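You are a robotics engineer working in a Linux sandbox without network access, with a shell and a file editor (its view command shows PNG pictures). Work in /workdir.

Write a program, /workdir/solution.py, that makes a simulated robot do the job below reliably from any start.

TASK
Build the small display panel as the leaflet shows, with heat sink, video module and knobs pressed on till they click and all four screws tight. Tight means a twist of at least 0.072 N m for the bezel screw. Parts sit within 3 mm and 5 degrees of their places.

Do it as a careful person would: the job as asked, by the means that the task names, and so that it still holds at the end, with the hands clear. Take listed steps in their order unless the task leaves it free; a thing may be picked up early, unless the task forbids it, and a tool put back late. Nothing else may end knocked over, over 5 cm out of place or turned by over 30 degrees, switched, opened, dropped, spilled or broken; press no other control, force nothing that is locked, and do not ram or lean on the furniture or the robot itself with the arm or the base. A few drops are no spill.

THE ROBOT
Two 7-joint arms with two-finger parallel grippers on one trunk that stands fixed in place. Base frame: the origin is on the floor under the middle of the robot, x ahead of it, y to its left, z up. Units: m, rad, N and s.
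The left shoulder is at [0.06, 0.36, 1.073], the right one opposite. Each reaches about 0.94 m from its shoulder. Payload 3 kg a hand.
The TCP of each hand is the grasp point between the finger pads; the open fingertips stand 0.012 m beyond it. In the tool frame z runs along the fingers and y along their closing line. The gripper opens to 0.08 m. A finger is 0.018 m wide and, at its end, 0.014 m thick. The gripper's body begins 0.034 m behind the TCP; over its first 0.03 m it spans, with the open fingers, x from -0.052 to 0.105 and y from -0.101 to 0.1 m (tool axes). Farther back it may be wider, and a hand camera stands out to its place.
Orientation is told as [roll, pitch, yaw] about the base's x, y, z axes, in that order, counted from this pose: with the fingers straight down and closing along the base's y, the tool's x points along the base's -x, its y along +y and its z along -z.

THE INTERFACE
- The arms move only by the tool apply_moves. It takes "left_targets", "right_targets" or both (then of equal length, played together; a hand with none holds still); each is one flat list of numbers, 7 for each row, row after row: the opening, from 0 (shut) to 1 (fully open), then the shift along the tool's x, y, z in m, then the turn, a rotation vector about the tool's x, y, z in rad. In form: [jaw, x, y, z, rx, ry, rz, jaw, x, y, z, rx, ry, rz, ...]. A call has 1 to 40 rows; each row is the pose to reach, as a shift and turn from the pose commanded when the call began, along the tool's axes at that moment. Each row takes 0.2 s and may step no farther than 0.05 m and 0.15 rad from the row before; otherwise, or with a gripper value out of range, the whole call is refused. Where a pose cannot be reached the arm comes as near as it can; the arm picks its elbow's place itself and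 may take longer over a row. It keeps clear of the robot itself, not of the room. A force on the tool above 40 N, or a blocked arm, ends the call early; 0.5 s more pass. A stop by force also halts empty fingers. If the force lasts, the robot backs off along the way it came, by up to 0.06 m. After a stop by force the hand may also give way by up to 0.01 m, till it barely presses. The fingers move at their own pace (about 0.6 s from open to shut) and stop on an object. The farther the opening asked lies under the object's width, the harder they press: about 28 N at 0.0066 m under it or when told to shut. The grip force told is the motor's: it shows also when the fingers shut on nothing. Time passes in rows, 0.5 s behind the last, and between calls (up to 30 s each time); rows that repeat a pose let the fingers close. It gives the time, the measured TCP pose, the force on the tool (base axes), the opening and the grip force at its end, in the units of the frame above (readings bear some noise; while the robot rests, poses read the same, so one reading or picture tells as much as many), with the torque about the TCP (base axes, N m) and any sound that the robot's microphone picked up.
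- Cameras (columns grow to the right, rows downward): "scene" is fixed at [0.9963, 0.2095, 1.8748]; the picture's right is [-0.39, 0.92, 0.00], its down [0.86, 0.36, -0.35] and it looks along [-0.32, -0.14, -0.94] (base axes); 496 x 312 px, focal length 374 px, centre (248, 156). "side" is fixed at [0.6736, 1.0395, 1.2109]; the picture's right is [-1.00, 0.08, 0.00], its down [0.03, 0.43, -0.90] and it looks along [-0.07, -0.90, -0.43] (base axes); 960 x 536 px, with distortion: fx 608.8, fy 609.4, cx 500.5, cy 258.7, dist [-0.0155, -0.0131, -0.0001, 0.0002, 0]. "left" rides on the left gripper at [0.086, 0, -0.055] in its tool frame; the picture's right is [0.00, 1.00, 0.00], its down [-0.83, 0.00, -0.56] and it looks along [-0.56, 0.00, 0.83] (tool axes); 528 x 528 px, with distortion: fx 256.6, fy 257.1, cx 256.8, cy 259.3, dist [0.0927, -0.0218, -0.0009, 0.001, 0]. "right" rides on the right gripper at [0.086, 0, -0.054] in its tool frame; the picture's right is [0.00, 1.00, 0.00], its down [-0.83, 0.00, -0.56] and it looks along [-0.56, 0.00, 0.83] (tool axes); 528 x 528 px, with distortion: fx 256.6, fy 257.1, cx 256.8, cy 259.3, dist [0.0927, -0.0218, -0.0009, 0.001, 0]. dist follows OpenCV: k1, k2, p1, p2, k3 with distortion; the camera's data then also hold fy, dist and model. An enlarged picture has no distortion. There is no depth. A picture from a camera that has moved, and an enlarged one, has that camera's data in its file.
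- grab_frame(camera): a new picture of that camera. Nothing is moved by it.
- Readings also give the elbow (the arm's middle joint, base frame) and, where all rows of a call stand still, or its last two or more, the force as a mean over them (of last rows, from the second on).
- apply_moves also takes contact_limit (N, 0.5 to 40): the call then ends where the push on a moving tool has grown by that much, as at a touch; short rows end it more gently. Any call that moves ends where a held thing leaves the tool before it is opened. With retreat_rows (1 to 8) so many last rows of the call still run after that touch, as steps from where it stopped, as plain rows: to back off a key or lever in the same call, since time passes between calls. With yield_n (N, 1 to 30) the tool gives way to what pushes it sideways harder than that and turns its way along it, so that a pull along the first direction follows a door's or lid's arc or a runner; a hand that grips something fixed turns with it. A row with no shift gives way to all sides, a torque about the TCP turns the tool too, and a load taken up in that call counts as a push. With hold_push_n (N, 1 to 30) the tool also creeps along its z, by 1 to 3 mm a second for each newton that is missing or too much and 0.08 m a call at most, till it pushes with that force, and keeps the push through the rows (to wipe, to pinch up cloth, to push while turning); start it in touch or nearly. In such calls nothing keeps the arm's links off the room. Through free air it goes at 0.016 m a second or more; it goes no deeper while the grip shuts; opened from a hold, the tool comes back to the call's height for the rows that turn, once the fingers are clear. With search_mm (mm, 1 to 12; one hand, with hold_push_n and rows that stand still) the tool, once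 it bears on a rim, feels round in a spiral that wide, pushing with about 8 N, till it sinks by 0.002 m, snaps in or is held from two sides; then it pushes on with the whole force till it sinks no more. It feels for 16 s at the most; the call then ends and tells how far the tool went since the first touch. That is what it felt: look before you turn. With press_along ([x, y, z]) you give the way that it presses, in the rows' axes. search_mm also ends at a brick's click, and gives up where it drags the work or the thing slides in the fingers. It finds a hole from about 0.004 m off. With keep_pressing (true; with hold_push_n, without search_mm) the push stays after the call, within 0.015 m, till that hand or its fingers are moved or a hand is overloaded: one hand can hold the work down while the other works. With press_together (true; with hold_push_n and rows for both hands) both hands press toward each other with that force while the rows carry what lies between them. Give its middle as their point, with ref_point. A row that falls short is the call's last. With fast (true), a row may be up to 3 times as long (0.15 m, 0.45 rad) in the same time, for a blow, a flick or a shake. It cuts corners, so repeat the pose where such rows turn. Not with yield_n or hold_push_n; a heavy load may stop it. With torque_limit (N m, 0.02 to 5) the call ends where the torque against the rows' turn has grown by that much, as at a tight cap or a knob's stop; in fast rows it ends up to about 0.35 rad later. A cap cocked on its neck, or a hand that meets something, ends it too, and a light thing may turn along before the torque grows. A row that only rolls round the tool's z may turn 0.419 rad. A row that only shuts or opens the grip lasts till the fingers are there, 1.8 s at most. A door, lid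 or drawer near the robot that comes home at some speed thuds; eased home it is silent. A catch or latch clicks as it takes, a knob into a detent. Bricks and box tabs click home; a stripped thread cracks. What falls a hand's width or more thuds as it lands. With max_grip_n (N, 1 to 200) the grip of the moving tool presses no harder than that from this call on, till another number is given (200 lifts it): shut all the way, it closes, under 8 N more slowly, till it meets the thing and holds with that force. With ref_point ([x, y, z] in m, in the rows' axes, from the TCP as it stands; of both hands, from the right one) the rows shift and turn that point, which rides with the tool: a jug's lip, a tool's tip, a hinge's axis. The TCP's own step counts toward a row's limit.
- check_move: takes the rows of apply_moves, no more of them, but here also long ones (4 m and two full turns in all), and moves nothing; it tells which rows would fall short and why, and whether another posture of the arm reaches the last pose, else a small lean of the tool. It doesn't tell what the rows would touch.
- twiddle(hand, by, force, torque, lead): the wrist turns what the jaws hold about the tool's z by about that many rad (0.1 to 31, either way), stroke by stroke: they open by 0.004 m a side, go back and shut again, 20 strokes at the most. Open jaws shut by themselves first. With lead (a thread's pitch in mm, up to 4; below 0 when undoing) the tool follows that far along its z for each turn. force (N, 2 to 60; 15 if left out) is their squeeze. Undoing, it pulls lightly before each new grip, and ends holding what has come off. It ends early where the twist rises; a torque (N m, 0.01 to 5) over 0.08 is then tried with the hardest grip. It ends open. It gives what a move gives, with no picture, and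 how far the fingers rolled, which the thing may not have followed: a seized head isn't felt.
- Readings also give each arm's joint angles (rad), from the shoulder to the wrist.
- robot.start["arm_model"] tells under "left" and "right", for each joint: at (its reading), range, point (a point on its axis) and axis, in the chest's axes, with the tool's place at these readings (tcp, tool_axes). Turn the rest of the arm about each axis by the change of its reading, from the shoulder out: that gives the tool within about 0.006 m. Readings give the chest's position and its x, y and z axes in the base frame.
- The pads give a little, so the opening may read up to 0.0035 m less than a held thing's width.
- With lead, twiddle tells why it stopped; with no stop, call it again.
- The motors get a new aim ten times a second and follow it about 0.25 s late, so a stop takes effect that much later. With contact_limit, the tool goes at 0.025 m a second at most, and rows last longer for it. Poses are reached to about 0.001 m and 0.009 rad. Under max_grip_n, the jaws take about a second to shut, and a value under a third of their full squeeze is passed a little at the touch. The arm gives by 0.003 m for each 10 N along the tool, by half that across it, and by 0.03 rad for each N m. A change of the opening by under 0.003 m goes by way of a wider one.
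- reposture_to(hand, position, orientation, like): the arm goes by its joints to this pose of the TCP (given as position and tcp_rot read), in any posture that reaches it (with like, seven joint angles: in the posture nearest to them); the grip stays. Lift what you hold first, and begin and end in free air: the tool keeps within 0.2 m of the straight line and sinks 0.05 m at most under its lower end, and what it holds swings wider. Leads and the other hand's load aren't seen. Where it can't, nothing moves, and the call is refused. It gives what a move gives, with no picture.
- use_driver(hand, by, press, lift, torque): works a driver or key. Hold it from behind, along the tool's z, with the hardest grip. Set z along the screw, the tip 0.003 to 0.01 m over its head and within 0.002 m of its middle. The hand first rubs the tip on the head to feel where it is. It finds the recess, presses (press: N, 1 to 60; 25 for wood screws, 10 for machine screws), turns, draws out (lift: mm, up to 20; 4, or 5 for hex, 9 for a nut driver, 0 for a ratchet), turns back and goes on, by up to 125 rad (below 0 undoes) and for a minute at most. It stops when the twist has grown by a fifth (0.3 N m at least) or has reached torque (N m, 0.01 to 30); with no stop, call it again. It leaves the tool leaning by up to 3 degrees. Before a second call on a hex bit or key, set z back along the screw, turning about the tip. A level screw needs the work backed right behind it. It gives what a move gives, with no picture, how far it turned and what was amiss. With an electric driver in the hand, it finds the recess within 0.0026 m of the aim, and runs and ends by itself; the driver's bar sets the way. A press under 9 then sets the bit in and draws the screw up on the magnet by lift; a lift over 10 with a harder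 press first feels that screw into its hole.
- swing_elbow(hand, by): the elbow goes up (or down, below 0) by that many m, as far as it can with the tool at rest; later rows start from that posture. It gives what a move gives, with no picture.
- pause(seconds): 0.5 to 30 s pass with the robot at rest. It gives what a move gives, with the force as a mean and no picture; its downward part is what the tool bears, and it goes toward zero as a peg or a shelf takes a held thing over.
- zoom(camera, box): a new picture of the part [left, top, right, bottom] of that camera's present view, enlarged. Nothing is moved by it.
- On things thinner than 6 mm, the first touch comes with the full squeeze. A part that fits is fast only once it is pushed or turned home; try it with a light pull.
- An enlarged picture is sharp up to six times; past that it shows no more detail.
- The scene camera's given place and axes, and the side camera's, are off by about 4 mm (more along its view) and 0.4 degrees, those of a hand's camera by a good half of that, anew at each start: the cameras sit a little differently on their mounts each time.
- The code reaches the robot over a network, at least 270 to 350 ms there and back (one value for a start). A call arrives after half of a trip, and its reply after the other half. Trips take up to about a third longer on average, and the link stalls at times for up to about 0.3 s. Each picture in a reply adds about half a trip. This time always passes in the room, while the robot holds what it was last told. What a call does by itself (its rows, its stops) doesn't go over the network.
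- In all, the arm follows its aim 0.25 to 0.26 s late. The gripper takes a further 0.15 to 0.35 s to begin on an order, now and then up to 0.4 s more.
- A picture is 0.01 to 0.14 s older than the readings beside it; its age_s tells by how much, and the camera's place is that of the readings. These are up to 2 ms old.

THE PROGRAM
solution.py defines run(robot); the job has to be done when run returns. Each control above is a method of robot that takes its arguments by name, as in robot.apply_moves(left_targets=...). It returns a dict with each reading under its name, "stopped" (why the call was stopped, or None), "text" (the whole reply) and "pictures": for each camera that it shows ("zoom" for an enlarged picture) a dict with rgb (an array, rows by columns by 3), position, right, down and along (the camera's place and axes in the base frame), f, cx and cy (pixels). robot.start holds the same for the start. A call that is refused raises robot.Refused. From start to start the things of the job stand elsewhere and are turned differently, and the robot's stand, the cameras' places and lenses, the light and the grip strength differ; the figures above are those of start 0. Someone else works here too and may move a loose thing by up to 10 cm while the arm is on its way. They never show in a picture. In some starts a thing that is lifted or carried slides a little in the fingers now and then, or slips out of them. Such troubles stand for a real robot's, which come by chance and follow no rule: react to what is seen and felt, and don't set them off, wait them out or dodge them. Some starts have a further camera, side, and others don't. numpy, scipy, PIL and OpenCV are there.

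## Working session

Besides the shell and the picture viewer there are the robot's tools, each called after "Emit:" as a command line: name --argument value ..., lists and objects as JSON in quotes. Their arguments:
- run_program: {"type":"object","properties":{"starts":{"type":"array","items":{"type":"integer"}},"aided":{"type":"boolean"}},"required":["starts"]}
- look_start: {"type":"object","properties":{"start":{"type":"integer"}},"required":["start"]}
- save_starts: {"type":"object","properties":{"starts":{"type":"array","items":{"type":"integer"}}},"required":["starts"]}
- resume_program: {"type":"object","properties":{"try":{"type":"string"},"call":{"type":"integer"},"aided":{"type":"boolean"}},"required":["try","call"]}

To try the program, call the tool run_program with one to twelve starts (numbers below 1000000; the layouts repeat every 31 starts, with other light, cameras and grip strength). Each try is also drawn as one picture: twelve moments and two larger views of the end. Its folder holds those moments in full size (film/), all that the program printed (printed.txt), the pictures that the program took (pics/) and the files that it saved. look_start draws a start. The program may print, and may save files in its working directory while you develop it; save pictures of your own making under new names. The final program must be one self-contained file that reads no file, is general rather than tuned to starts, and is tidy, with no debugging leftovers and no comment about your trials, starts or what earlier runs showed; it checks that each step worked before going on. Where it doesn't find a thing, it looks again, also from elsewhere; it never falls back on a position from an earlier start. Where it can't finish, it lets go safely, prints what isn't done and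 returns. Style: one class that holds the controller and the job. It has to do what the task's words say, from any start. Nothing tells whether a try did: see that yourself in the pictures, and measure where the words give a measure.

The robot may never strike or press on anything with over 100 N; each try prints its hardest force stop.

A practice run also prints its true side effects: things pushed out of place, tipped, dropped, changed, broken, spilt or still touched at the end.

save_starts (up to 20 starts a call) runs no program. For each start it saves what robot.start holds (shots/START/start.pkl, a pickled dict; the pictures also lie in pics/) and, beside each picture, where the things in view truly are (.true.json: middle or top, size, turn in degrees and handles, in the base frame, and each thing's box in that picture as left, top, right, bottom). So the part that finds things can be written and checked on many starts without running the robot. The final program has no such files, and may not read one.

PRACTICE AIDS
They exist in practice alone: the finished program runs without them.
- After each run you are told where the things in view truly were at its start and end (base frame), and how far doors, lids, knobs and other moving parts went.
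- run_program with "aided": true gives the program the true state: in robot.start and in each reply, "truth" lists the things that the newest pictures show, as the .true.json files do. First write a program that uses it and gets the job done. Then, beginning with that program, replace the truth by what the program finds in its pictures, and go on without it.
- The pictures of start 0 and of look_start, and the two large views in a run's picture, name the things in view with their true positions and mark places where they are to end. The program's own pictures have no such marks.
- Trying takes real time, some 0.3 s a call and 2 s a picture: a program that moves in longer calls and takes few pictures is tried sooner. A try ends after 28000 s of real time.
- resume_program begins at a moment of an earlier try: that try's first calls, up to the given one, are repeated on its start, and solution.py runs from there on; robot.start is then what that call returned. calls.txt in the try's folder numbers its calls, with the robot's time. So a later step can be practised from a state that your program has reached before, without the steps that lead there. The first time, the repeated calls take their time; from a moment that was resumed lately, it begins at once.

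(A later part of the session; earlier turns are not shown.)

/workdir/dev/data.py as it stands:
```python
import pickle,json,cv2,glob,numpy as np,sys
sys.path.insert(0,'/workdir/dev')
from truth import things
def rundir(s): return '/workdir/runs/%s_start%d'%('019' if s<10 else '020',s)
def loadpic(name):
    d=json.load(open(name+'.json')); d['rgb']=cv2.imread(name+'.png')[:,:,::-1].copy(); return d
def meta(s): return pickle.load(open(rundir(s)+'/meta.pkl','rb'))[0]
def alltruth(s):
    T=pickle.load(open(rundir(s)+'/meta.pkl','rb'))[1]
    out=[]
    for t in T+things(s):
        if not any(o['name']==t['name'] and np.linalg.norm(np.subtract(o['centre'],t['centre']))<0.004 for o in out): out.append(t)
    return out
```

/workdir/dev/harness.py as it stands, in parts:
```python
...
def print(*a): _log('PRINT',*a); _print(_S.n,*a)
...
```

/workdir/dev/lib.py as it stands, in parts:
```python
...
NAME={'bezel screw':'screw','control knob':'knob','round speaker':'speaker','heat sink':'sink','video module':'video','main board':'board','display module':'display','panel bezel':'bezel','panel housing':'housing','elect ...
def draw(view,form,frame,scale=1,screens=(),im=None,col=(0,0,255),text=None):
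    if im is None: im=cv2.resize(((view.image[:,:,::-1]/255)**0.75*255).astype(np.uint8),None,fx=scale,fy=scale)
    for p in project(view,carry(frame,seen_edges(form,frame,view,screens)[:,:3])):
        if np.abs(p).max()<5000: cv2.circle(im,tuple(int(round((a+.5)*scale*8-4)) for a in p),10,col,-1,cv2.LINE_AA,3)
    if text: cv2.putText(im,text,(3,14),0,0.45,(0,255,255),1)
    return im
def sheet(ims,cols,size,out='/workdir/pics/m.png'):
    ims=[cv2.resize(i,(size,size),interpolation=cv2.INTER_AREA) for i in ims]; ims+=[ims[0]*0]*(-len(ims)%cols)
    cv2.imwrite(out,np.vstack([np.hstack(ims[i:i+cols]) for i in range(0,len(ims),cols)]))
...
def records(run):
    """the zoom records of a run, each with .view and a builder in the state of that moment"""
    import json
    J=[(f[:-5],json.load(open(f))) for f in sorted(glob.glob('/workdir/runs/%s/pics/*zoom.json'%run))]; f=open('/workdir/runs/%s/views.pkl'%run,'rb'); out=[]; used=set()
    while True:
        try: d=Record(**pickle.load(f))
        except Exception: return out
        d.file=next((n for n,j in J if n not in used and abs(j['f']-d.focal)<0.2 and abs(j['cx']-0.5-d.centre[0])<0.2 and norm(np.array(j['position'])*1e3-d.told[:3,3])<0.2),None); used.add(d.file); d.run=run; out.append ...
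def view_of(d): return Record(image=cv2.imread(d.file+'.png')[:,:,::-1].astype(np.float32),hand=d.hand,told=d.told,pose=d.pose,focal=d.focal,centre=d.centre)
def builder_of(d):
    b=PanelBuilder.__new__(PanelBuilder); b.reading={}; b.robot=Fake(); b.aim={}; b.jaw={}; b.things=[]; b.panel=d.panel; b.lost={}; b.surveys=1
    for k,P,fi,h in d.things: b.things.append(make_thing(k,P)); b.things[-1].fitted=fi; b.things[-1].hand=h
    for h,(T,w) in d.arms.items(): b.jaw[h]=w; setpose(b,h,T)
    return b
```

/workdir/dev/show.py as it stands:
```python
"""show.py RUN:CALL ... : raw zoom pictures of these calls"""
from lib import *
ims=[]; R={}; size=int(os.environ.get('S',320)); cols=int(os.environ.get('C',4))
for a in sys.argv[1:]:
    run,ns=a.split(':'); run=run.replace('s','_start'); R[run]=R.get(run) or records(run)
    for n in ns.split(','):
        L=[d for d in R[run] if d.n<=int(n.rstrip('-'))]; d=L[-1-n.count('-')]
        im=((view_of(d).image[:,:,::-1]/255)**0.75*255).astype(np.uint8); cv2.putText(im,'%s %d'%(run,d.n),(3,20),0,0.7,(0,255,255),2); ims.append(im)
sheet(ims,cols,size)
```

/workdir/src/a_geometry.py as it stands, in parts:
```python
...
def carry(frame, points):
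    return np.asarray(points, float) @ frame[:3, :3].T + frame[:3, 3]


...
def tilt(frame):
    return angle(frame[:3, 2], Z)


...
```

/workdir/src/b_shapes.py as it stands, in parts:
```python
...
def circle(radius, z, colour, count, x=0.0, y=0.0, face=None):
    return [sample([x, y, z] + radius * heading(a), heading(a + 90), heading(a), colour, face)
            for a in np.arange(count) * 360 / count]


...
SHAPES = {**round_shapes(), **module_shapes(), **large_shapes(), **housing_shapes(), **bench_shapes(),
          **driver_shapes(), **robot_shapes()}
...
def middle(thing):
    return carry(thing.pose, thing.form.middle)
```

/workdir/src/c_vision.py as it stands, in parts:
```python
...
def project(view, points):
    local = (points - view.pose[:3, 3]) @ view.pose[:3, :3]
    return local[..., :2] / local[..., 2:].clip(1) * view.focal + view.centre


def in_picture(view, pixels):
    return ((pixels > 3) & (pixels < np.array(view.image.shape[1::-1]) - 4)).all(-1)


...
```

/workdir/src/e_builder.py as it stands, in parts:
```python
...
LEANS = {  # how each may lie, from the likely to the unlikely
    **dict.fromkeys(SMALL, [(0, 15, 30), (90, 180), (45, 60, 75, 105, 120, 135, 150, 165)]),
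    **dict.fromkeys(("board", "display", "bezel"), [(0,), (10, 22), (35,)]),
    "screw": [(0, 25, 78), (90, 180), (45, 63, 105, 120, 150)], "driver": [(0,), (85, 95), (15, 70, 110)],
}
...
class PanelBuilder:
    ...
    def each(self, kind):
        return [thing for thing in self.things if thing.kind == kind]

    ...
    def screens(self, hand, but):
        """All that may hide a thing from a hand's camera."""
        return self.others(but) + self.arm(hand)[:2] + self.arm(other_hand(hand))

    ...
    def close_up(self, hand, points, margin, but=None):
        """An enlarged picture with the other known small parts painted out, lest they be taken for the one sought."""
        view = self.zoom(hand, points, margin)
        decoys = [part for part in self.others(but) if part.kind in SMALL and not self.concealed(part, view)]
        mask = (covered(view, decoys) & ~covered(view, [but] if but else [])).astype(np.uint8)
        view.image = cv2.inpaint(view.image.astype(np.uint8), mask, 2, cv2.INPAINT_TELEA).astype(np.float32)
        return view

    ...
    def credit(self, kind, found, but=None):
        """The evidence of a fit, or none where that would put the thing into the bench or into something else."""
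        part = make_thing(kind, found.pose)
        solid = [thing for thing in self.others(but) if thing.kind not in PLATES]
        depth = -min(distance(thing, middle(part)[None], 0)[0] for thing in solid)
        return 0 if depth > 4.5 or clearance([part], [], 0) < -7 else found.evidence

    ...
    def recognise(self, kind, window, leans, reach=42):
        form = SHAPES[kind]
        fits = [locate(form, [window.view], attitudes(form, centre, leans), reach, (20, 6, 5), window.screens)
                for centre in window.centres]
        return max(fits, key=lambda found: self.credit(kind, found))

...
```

```bash
cd /workdir; dev/lg 035_start3 75 150 170 | head -30; echo; dev/lg 035_start19 75 200 170 | head -50
```

```text
  76  130 identify knob q0.88 e4.0 (665.8 -129.7 739.0 y1.3 t0.6) 
  79  133 identify screw q0.87 e5.1 (567.0 -23.4 738.3 y-9.6 t1.1) 
  82  137 identify screw q0.91 e5.5 (616.1 14.8 741.9 y0.3 t0.7) 
  83  137 identify sink q0.90 e7.2 (571.4 25.6 739.9 y34.1 t0.4) 
  83  137 survey ([], 'saved 83') cpu 16
  83  137 plan screw right w9 cost 4.2 grip 0 pick [-0.7  1.4  2.2] 
  83  137 plan screw right w9 cost 4.0 grip 0 pick [-0.9  1.2 -0.4] 
  83  137 plan screw left w9 cost 3.7 grip 0 pick [-1.1 -0.1 -2.5] 
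  83  137 plan screw left w9 cost 3.9 grip 0 pick [-0.3 -0.6 47.2] 
  83  137 plan knob right w30 cost 3.4 grip 0 pick [ 0.2  0.  -1.8] 
  83  137 plan knob right w30 cost 3.7 grip 0 pick [ 0.5 -0.3 -4.6] 
  83  137 free_cramped (True, 'saved 83') 
  91  151 look board left ok q0.98 e8.2 rel (-301.0 -131.8 -1.2 y0.5 t0.8) T-err [-1.2  0.4 -0.1] tilt 0 foot 753 
  91  151 plan board left w54 cost 1.7 grip 0 pick [  0.1  -0.8 -42.4] 
  95  155    .mv left 4 z 762.7 F [ 0.3 -0.3 -0.6] w 61.0   
  96  161 close_on w 52.8 hover q0.97 e7.3 off [-0.16 -0.35 0.54|-0.1 0.3 0.1] 
  99  163 INJECTED board w 0.0
  99  163    .mv left z 818.5 F [0.1 0.3 1.9] w 0.0  the held thing left the tool 
  99  166 !! install the board slipped out of the fingers
 106  174 look board left ok q0.96 e9.2 rel (-246.4 -108.5 -3.0 y-1.1 t7.2) T-err [-0.5  0.3 -0. ] tilt 7 foot 745 
 106  174 hunt board -> board (635.4 286.9 751.0 y-90.8 t7.2) 
 110  180 look board left ok q0.93 e9.5 rel (-246.0 -108.0 -3.8 y-1.0 t6.9) T-err [-0.  -0.1 -0.8] tilt 7 foot 745 
 110  180 plan None 
 110  180 plan None 
 110  180 plan None 
 110  180 plan None 
 110  180 !! set_aside no hand can grip the board
 110  180 !! install no hand can grip the board
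 114  215 look board left ok q0.96 e10.0 rel (-245.9 -107.9 -3.6 y-1.0 t7.0) T-err [ 0.1 -0.2 -0.6] tilt 7 foot 745 
 114  215 plan None 

  76  123 identify speaker q0.77 e3.8 (675.7 -169.2 742.4 y-1.4 t3.6) 
  79  127 identify screw q0.75 e3.5 (494.0 -172.4 741.8 y-9.0 t1.9) 
  80  127 identify nothing at [ 552.1 -165.   750. ] 
  81  127 identify knob q0.90 e3.5 (520.6 -115.0 747.0 y-2.6 t33.1) 
  84  134 identify video q0.99 e5.6 (546.0 -2.3 739.8 y50.3 t0.4) 
  87  138 identify screw q0.93 e5.8 (787.8 61.4 741.7 y-7.8 t0.5) 
  92  147 identify sink q0.97 e8.5 (523.4 151.0 739.4 y70.8 t0.1) 
  92  147 survey ([], 'saved 92') cpu 20
  92  147 plan screw right w9 cost 3.7 grip 0 pick [-0.5  1.1 -2.2] 
  92  147 plan screw right w9 cost 4.1 grip 0 pick [-0.8  0.4  5.8] 
  92  147 plan screw right w9 cost 3.0 grip 0 pick [ 1.4 -1.3 -2.3] 
  92  147 plan None 
  92  147 plan screw left w9 cost 6.7 grip 3 pick [-0.1 -2.8 66.8] 
  92  147 plan knob right w30 cost 2.9 grip 0 pick [-0.4 -0.1 -5.7] 
  92  147 plan knob right w30 cost 5.5 grip 5 pick [ -1.6 -28.2 -61.3] 
  92  147 free_cramped (True, 'saved 92') cpu 40
  98  185 look board left ok q0.96 e8.0 rel (-367.0 -133.2 -1.4 y5.2 t0.9) T-err [ 0.6 -0.9 -0.4] tilt 0 foot 753 
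  98  185 plan board left w54 cost 1.7 grip 0 pick [ -0.4   0.8 -56.2] 
 102  191    .mv left 4 z 760.9 F [0.2 0.6 0.1] w 61.3   
 103  197 close_on w 53.2 hover q0.97 e7.3 off [0.43 0.61 -0.81|0.0 -0.1 0.0] 
 106  199 INJECTED board w 0.1
 106  199    .mv left z 819.8 F [-0.8  0.3 -0.7] w 0.1  the held thing left the tool 
 106  205 !! install the board slipped out of the fingers
 113  214 look board left ok q0.89 e7.3 rel (-184.6 -69.2 -4.3 y-7.6 t10.5) T-err [ 0.3 -0.5 -0.5] tilt 11 foot 740 
 113  214 hunt board -> board (626.1 324.5 749.6 y-97.7 t10.5) 
 117  219 look board left ok q0.90 e7.4 rel (-184.1 -69.3 -4.0 y-7.5 t10.5) T-err [ 0.2 -1.  -0.1] tilt 11 foot 740 
 117  219 plan board left w54 cost 2.4 grip 0 pick [-10.3   1.7 -49.2] 
 121  224    .mv left 4 z 759.4 F [ 0.5  0.3 -0.1] w 61.4   
 122  230 close_on w 53.0 hover q0.90 e5.4 off [1.51 -1.48 -0.00|-0.0 -0.1 -0.3] 
 126  236 has_slid board True q0.95 e6.9 [-0.29 -1.39 0.85|-2.5 -0.1 -0.1] T-err [-1.6 -1.4 -0.6] tilt 2 foot 803 at [ -0.  -0. -28.] 
 126  236 !! install the board is held badly
```

```bash
cd /workdir; dev/lg 035_start19 126 300 170 | head -20; cd dev; S=400 C=3 python3 show.py 035s2:112-,112 035s3:110-,110 035s19:117,126; cat dry2.py
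```

```text
 126  236 has_slid board True q0.95 e6.9 [-0.29 -1.39 0.85|-2.5 -0.1 -0.1] T-err [-1.6 -1.4 -0.6] tilt 2 foot 803 at [ -0.  -0. -28.] 
 126  236 !! install the board is held badly
from dry import *
G['search']=lambda *a: []; G['fit']=lambda form,frame,*a: Record(pose=frame,quality=1,evidence=-frame[2,3]); G['print']=lambda x:0
def top(b,c,R=160,txt='',extra=()):
    k=400/(2*R); im=np.full((400,400,3),255,np.uint8)
    for t in sorted(b.things+list(extra),key=lambda t:middle(t)[2]):
        for so in t.form.solids:
            P=carry(t.pose,skin(so)); p=np.c_[200-(P[:,1]-c[1])*k,200-(P[:,0]-c[0])*k]
            cv2.polylines(im,[cv2.convexHull(p.astype(np.int32))],1,(0,0,255) if t.kind in SMALL else (200,100,0) if t.kind in('palm','finger') else (0,0,0),1)
    cv2.putText(im,txt,(3,14),0,0.5,(0,130,0),2); return im
class Stop(Exception): pass
if __name__=='__main__':
  ims=[]
  for s in map(int,sys.argv[1:]):
    b=Dry(s); pk=b.pick; fl=b.follow; cnt=[]
    def pick(p,plan):
        cnt.append(id(p))
        if plan is None or cnt.count(id(p))>2:
            c=middle(p); print(s,p.kind,c.round(),'tilt',round(tilt(p.pose)),[round(norm((c-SHOULDERS[h])[:2])) for h in HANDS],[(t.kind,round(distance(t,carry(p.pose,p.form.skin),70).min(),1)) for t in b.others(p) if distance(t,carry(p.pose,p.form.skin),70).min()<70], 'pickable',bool(b.plan(p)))
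            ims.append(top(b,c,txt='%d %s'%(s,p.kind))); raise Stop
        pk(p,plan)
    def follow(h,w):
        if w is None: print(s,'noway',stance(h,b.aim[h]),b.room(h,b.aim[h],b.scene(h),30)); ims.append(top(b,b.aim[h][:3,3],300,'%d way'%s,b.arm(h))); raise Stop
        fl(h,w)
    b.pick=pick; b.follow=follow
    try: b.build()
    except Stop: pass
  sheet(ims,4,400)
```

View /workdir/pics/m.png

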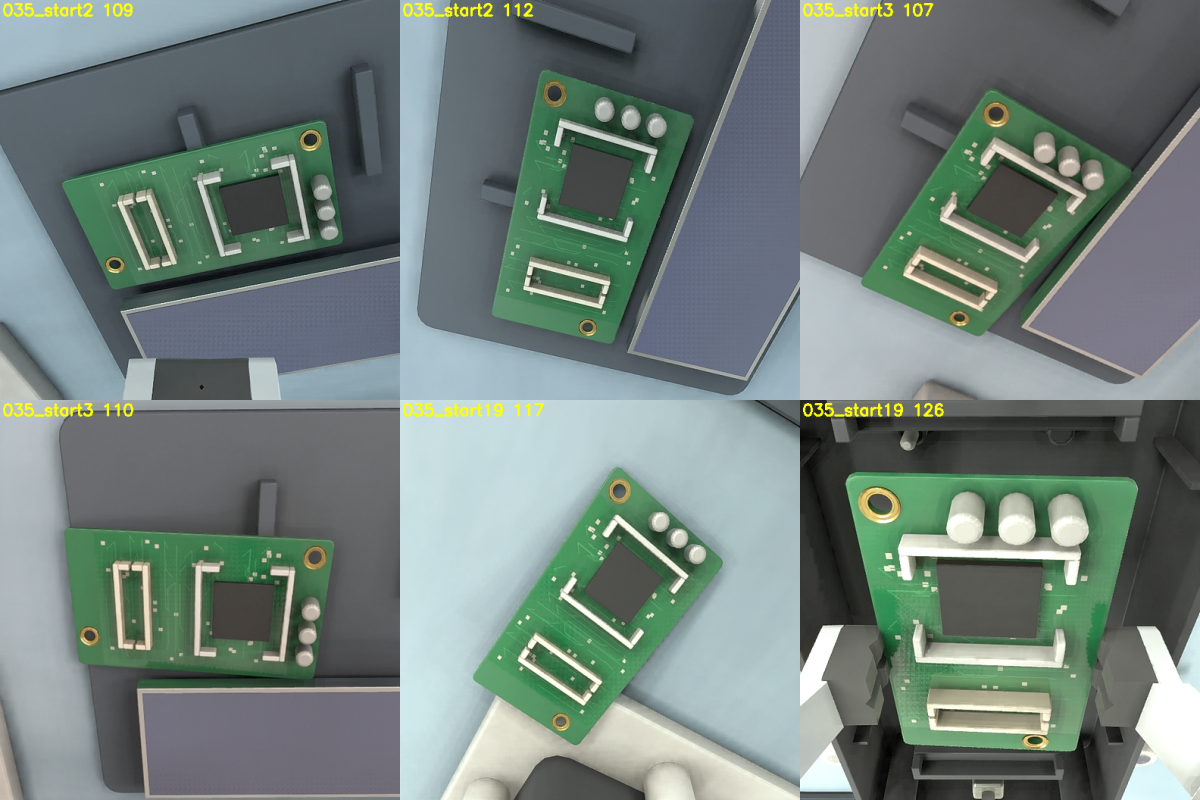

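```bash
cd /workdir; for s in 1 15 17 18; do echo "== $s"; grep -v -E 'PRINT|recover saved' runs/035_start$s/log.txt | grep -E 'screw' | grep -E 'INJ|!! install|look|hunt' | cut -c1-150 | awk '{k=$3 $4 $5 $6 $7; if (c[$3 $4 $6 $7]++<3 || $3=="INJECTED" || $3=="hunt") print}' | grep -v 'tilt [01] ' | head -22; done
```

```text
== 1
 395  690 !! install the fingers met something at the screw
 413  722 INJECTED screw w 0.0
 413  727 !! install the screw slipped out of the fingers
 420  740 hunt screw -> screw (787.8 -18.9 791.8 y-3.8 t2.0) cpu 7
 439  775 INJECTED screw w 0.0
 439  783 !! install the screw slipped out of the fingers
 496  941 hunt screw -> screw (732.7 21.6 804.7 y-125.9 t120.7) cpu 153
 534 1023 !! install no hand can grip the screw
 576 1126 !! install the fingers met something at the screw
 587 1143 !! install the fingers met something at the screw
 780 1462 look screw left ok q0.91 e6.1 rel (-105.6 44.6 46.1 y92.8 t27.9) T-err [ 0.5  0.1 -0.9] tilt 29 foot 799 
 808 1522 look screw left ok q0.90 e6.0 rel (-105.0 43.8 46.5 y90.2 t26.7) T-err [ 0.4 -0.1 -1.5] tilt 25 foot 799 
 844 1616 look screw left ok q0.82 e4.3 rel (-125.1 30.0 50.3 y-98.1 t91.0) T-err [ 0.7 -0.2  0.2] tilt 78 foot 797 
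 868 1688 look screw left ok q0.86 e4.4 rel (-110.8 44.0 39.1 y93.0 t31.4) T-err [ 0.5 -0.3 -1.2] tilt 31 foot 792 
1067 2062 hunt knob -> screw (732.7 21.6 804.7 y-125.9 t120.7) cpu 25
== 15
 422  765 !! install the screw slipped out of the fingers
 429  777 hunt screw -> screw (692.5 -85.5 750.6 y-103.8 t91.6) cpu 8
 474  862 INJECTED screw w 0.1
 474  867 !! install the screw slipped out of the fingers
 486  894 look screw left ok q0.78 e3.8 rel (75.9 105.0 -13.1 y-46.6 t79.8) T-err [ 0.7 -1.1 -0.7] tilt 78 foot 736 cpu 5
 486  894 hunt screw -> screw (798.7 15.6 740.9 y-136.8 t79.8) cpu 15
 506  940 INJECTED screw w 0.0
 506  944 !! install the screw slipped out of the fingers
 517  963 look screw right ok q0.78 e4.1 rel (297.3 -174.7 -12.8 y51.1 t77.0) T-err [-0.1 -0.2 -0.1] tilt 78 foot 736 
 517  963 hunt screw -> screw (518.2 -204.7 741.1 y-39.1 t77.0) cpu 7
 523  975 !! install the screw is not where it was
 531  995 hunt screw -> screw (647.3 -73.8 753.6 y1.1 t0.2) cpu 11
 570 1067 look screw left ok q0.81 e4.1 rel (74.6 105.2 -14.1 y-44.1 t77.3) T-err [ 1.  -0.4 -1.4] tilt 78 foot 736 
 570 1067 !! install no hand can grip the screw
 574 1103 look screw left ok q0.86 e4.7 rel (74.6 105.0 -13.5 y65.6 t77.6) T-err [ 1.  -0.4 -0.8] tilt 78 foot 736 
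 574 1103 !! install no hand can grip the screw
 578 1138 look screw left ok q0.86 e4.7 rel (74.6 105.0 -13.3 y64.8 t78.4) T-err [ 1.  -0.4 -0.7] tilt 78 foot 736 
 578 1138 !! install no hand can grip the screw
 582 1174 look screw left ok q0.84 e4.5 rel (74.6 105.0 -13.0 y65.5 t77.6) T-err [ 1.  -0.4 -0.4] tilt 78 foot 736 
 586 1209 look screw left ok q0.86 e4.8 rel (74.6 105.1 -12.9 y63.9 t78.2) T-err [ 1.  -0.4 -0.3] tilt 78 foot 736 
 590 1245 look screw left ok q0.85 e4.6 rel (74.6 105.1 -13.5 y64.3 t78.4) T-err [ 1.  -0.5 -1. ] tilt 78 foot 736 
 594 1280 look screw left ok q0.84 e4.5 rel (74.7 105.0 -13.6 y64.7 t77.7) T-err [ 1.  -0.5 -0.9] tilt 78 foot 736 
== 17
 515 1057 !! install the fingers met something at the screw
 529 1081 INJECTED screw w 0.0
 529 1086 !! install the screw slipped out of the fingers
 536 1098 hunt screw -> screw (622.2 29.2 752.9 y10.4 t1.4) cpu 9
 545 1125 !! install the fingers met something at the screw
 556 1149 !! install the fingers met something at the screw
 593 1271 INJECTED screw w 0.0
 593 1277 !! install the screw slipped out of the fingers
 628 1367 look screw left NO q0.67 e1.3 rel (-47.8 85.5 -6.2 y-175.2 t91.6) T-err [134.3  58.2 -56.4] tilt 78 foot 797 cpu 5
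 646 1419 look screw left NO q0.62 e1.4 rel (-145.5 -70.7 1.8 y88.8 t21.7) T-err [-24.5 164.9 -40.9] tilt 78 foot 797 
 652 1457 look screw left ok q0.79 e2.0 rel (153.7 -1.7 -3.1 y-1.9 t88.5) T-err [  48.1 -143.6  -52.9] tilt 78 foot 797 
 652 1457 hunt screw -> screw (694.8 -62.7 750.9 y-91.7 t88.5) cpu 199
 747 1625 !! install the screw is not where it was
 785 1708 look screw right ok q0.67 e1.8 rel (24.9 23.8 39.3 y-172.5 t88.5) T-err [ 71.3  -0.1 -10.6] tilt 78 foot 797 
 785 1708 hunt screw -> screw (719.4 65.0 793.2 y97.6 t88.5) cpu 43
 789 1717 look screw right NO q0.63 e0.9 rel (24.9 23.8 39.3 y-172.5 t88.5) T-err [ 71.3  -0.1 -10.6] tilt 78 foot 797 
 789 1717 !! install the screw is not where it was
 796 1734 hunt screw -> screw (670.9 31.6 800.8 y14.0 t106.2) cpu 8
 805 1783 !! install the screw has moved
 810 1788 !! install no hand can grip the screw
 814 1826 !! install the screw is not where it was
 821 1840 hunt screw -> screw (716.6 29.1 807.1 y12.5 t118.8) cpu 8
== 18
 405  733 INJECTED screw w 0.0
 405  738 !! install the screw slipped out of the fingers
 412  749 hunt screw -> screw (725.3 -209.3 752.3 y11.1 t0.6) 
 455  825 INJECTED screw w 0.1
 455  830 !! install the screw slipped out of the fingers
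 540 1049 look screw left ok q0.65 e2.5 rel (-71.9 -10.5 50.3 y-88.1 t89.3) T-err [  1.5 119.1   2.3] tilt 180 foot 794 
 540 1049 hunt screw -> screw (684.3 13.4 804.2 y-178.4 t89.3) cpu 184
 603 1157 !! install no hand can grip the screw
 608 1197 !! install no hand can grip the screw
 613 1236 !! install no hand can grip the screw
 696 1688 hunt driver -> screw (682.4 8.3 805.1 y114.9 t120.8) cpu 51
```

```bash
cd /workdir; dev/lg 035_start1 386 396 150; dev/lg 035_start1 570 590 150;  dev/lg 035_start17 508 516 150; cd dev; S=300 C=4 python3 show.py 035s1:394,496,575,780,844 035s15:570 035s17:514,652,785,821 035s18:540,603
```

```text
 390  672 look screw left ok q0.62 e3.2 rel (44.8 -94.9 -16.5 y91.7 t0.7) T-err [ 0.3 -0.  -2.6] tilt 0 foot 740 
 390  672 plan screw left w9 cost 6.7 grip 10 pick [  0.6 -10.7  75. ] 
 395  686    .mv left 4 z 764.7 F [-0.4  0.8 -0.3] w 15.5  r13 touch 
 395  690 !! install the fingers met something at the screw
 571 1117 look screw left ok q0.82 e6.4 rel (-107.6 47.5 45.5 y86.1 t2.0) T-err [ 0.9 -0.5 -1.6] tilt 0 foot 801 
 572 1117 gauge bezel left q0.96 e7.7 (745.0 89.7 754.0 y-90.0 t0.0) 
 572 1117 plan screw left w9 cost 0.5 grip 0 pick [ 1.9 -0.6 -6.5] 
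 576 1123    .mv left 4 z 829.5 F [ 0.1 -0.1  1.6] w 16.0  r12 touch 
 576 1126 !! install the fingers met something at the screw
 582 1133 look screw left ok q0.85 e6.8 rel (-101.0 36.3 46.9 y82.5 t1.5) T-err [ 1.3  0.5 -0.3] tilt 0 foot 801 
 583 1133 gauge bezel left q0.93 e7.1 (744.7 89.8 754.0 y-90.0 t0.0) 
 583 1133 plan screw left w9 cost 0.4 grip 0 pick [ 1.4 -0.5  5.8] 
 587 1140    .mv left 4 z 829.0 F [-0.5  0.   0.8] w 16.0  r12 touch 
 587 1143 !! install the fingers met something at the screw
 510 1040 look screw left ok q0.68 e4.1 rel (94.2 -97.0 -16.1 y89.5 t1.7) T-err [-0.1 -0.6 -2.3] tilt 0 foot 740 
 510 1040 plan screw left w9 cost 4.3 grip 5 pick [ 1.4 -5.9 78.8] 
 515 1053    .mv left 4 z 765.3 F [-0.5 -0.5  0.2] w 15.5  r13 touch 
 515 1057 !! install the fingers met something at the screw
```

View /workdir/pics/m.png

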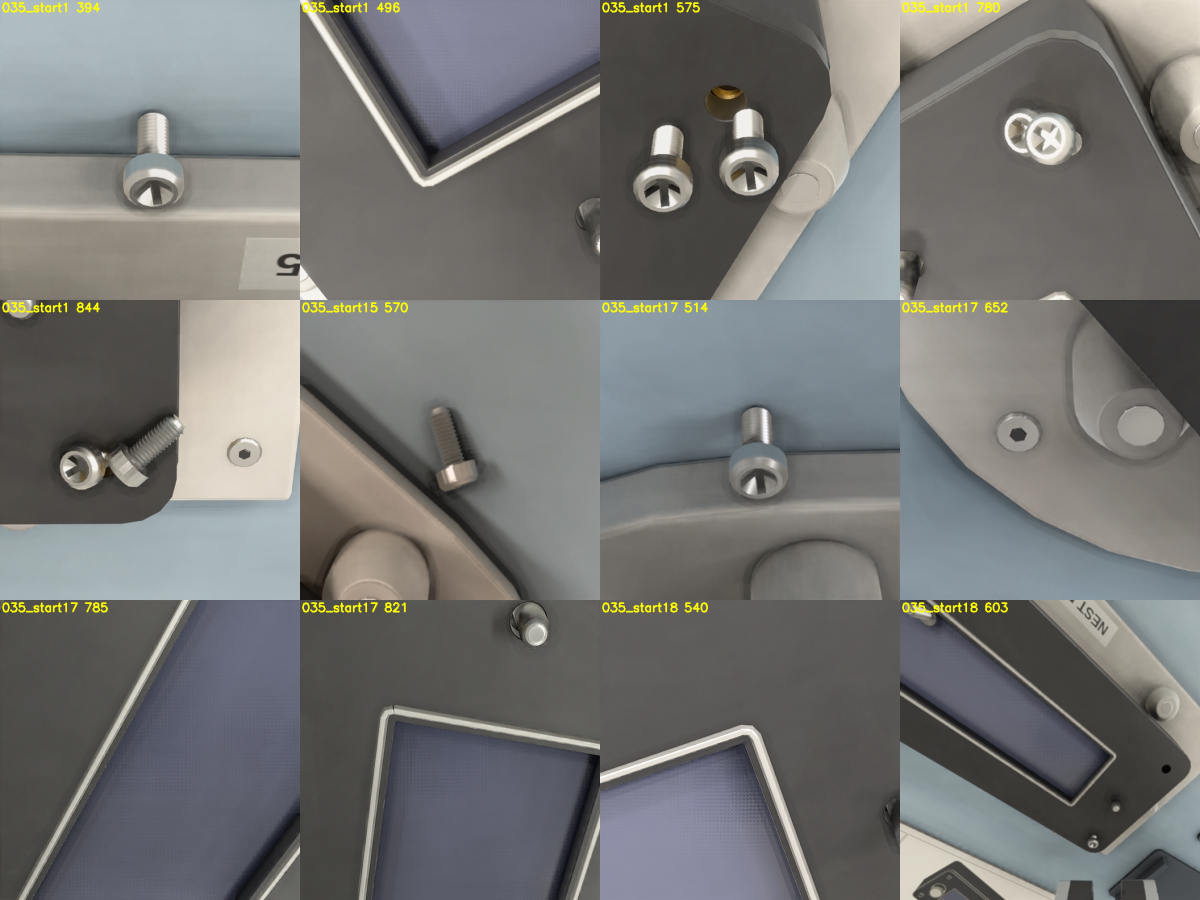

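```bash
cd /workdir/dev; cat > rehunt.py <<'EOF'
"""rehunt.py RUN FROM TO kind"""
from lib import *
from multiprocessing import Pool
run,a,z,kind=sys.argv[1].replace('s','_start'),int(sys.argv[2]),int(sys.argv[3]),sys.argv[4]
R=[d for d in records(run) if a<=d.n<=z and 'windows' in d.by]
def job(d):
    b=builder_of(d); v=view_of(d); b.zoom=lambda *a: v; v=b.close_up(d.hand,None,0)
    w=Record(view=v,centres=list(d.points),screens=b.screens(d.hand,None))
    f=b.recognise(kind,w,LEANS[kind][0]+LEANS[kind][1]); c=carry(f.pose,SHAPES[kind].middle)
    T=[(np.array(t['centre'])*1e3,t['tilt']) for t in d.truth or [] if NAME.get(t['name'])==kind]
    T=[(p.round(),t,(p-d.points[0])[:2].round(),bool(in_picture(v,project(v,p)))) for p,t in T if all(norm(p-middle(k))>6 for k in b.each(kind))]
    im=draw(v,SHAPES[kind],f.pose,text='%d q%.2f e%.1f'%(d.n,f.quality,f.evidence))
    for p,*_ in T: cv2.circle(im,tuple(project(v,p).astype(int).tolist()),40,(0,255,0),1)
    return '%d %s q%.2f e%.1f at %s t%.0f %s'%(d.n,d.points[0].round(),f.quality,b.credit(kind,f),c.round(),tilt(f.pose),T),im,any(t[3] for t in T)
with Pool(8) as P: out=P.map(job,R)
for o in out: print(o[0].replace('array',''))
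sheet([o[1] for o in out if o[2]][:6] or [out[0][1]],3,420)
EOF
nproc; python3 rehunt.py 035s17 593 652 screw | cut -c1-150; python3 rehunt.py 035s18 455 540 screw | grep -E 'True' | cut -c1-150; python3 rehunt.py 035s1 439 496 screw | grep True | cut -c1-150
```

```text
2
596 [664.  89. 748.] q0.60 e1.3 at [648.  71. 801.] t78 [(([647.,  73., 804.]), 78, ([-17., -16.]), True)]
599 [664.  19. 748.] q0.62 e1.2 at [710.  22. 805.] t92 [(([647.,  73., 804.]), 78, ([-17.,  54.]), True)]
600 [664. 159. 748.] q0.53 e0.6 at [673. 158. 815.] t87 [(([647.,  73., 804.]), 78, ([-17., -86.]), False)]
601 [594.  89. 748.] q0.64 e1.4 at [616. 118. 788.] t87 [(([647.,  73., 804.]), 78, ([ 53., -16.]), True)]
602 [734.  89. 748.] q0.64 e0.9 at [723.  90. 794.] t89 [(([647.,  73., 804.]), 78, ([-87., -16.]), False)]
603 [594.  19. 748.] q0.59 e0.9 at [635.  24. 794.] t90 [(([647.,  73., 804.]), 78, ([53., 54.]), False)]
606 [734. 159. 748.] q0.59 e0.7 at [721. 160. 795.] t178 [(([647.,  73., 804.]), 78, ([-87., -86.]), False)]
609 [734.  19. 748.] q0.68 e1.8 at [716.  20. 802.] t91 [(([647.,  73., 804.]), 78, ([-87.,  54.]), False)]
612 [594. 159. 748.] q0.57 e0.8 at [613. 122. 764.] t93 [(([647.,  73., 804.]), 78, ([ 53., -86.]), False)]
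615 [664. -51. 748.] q0.71 e1.8 at [692. -65. 761.] t91 [(([647.,  73., 804.]), 78, ([-17., 124.]), False)]
618 [664. 229. 748.] q0.58 e0.8 at [634. 192. 798.] t178 [(([647.,  73., 804.]), 78, ([ -17., -156.]), False)]
621 [524.  89. 748.] q0.34 e-0.8 at [482. 132. 764.] t90 [(([647.,  73., 804.]), 78, ([123., -16.]), False)]
624 [804.  89. 748.] q0.90 e2.4 at [781. 131. 748.] t92 [(([647.,  73., 804.]), 78, ([-157.,  -16.]), False)]
631 [594. -51. 748.] q0.50 e0.1 at [575. -77. 812.] t92 [(([647.,  73., 804.]), 78, ([ 53., 124.]), False)]
632 [524.  19. 748.] q0.55 e0.5 at [486.  58. 764.] t91 [(([647.,  73., 804.]), 78, ([123.,  54.]), False)]
635 [734. 229. 748.] q0.70 e2.2 at [764. 237. 762.] t21 [(([647.,  73., 804.]), 78, ([ -87., -156.]), False)]
636 [804. 159. 748.] q0.00 e0.0 at [768. 161. 748.] t90 [(([647.,  73., 804.]), 78, ([-157.,  -86.]), False)]
639 [734. -51. 748.] q0.76 e2.0 at [697. -64. 762.] t92 [(([647.,  73., 804.]), 78, ([-87., 124.]), False)]
642 [594. 229. 748.] q0.73 e2.5 at [622. 238. 763.] t22 [(([647.,  73., 804.]), 78, ([  53., -156.]), False)]
458 [703. -60. 748.] q0.75 e2.0 at [ 671. -102.  820.] t91 [(([ 675., -106.,  802.]), 180, ([-28., -46.]), True)]
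460 [ 703. -130.  748.] q0.82 e1.3 at [ 696. -160.  796.] t180 [(([ 675., -106.,  802.]), 180, ([-28.,  24.]), True)]
463 [ 633. -130.  748.] q0.75 e0.9 at [ 639. -145.  765.] t88 [(([ 675., -106.,  802.]), 180, ([42., 24.]), True)]
473 [ 703. -200.  748.] q0.68 e2.1 at [ 696. -226.  759.] t27 [(([ 675., -106.,  802.]), 180, ([-28.,  94.]), True)]
442 [757. 174. 748.] q0.59 e1.1 at [785. 185. 796.] t21 [(([779., 191., 809.]), 0, ([22., 17.]), True)]
449 [827. 174. 748.] q0.63 e1.4 at [784. 189. 801.] t23 [(([779., 191., 809.]), 0, ([-48.,  17.]), True)]
451 [757. 244. 748.] q0.56 e0.6 at [753. 219. 764.] t90 [(([779., 191., 809.]), 0, ([ 22., -53.]), True)]
```

```bash
cd /workdir/dev; python3 rehunt.py 035s17 593 601 screw >/dev/null; cp ../pics/m.png ../pics/a.png; python3 rehunt.py 035s18 455 463 screw >/dev/null; cp ../pics/m.png ../pics/b.png;  python3 rehunt.py 035s1 439 451 screw >/dev/null; python3 -c "
import cv2,numpy as np
cv2.imwrite('/workdir/pics/m.png',cv2.resize(np.vstack([cv2.imread('/workdir/pics/%s.png'%n) for n in 'abm']),None,fx=.9,fy=.9,interpolation=cv2.INTER_AREA))"
```

```text
(no output)
```

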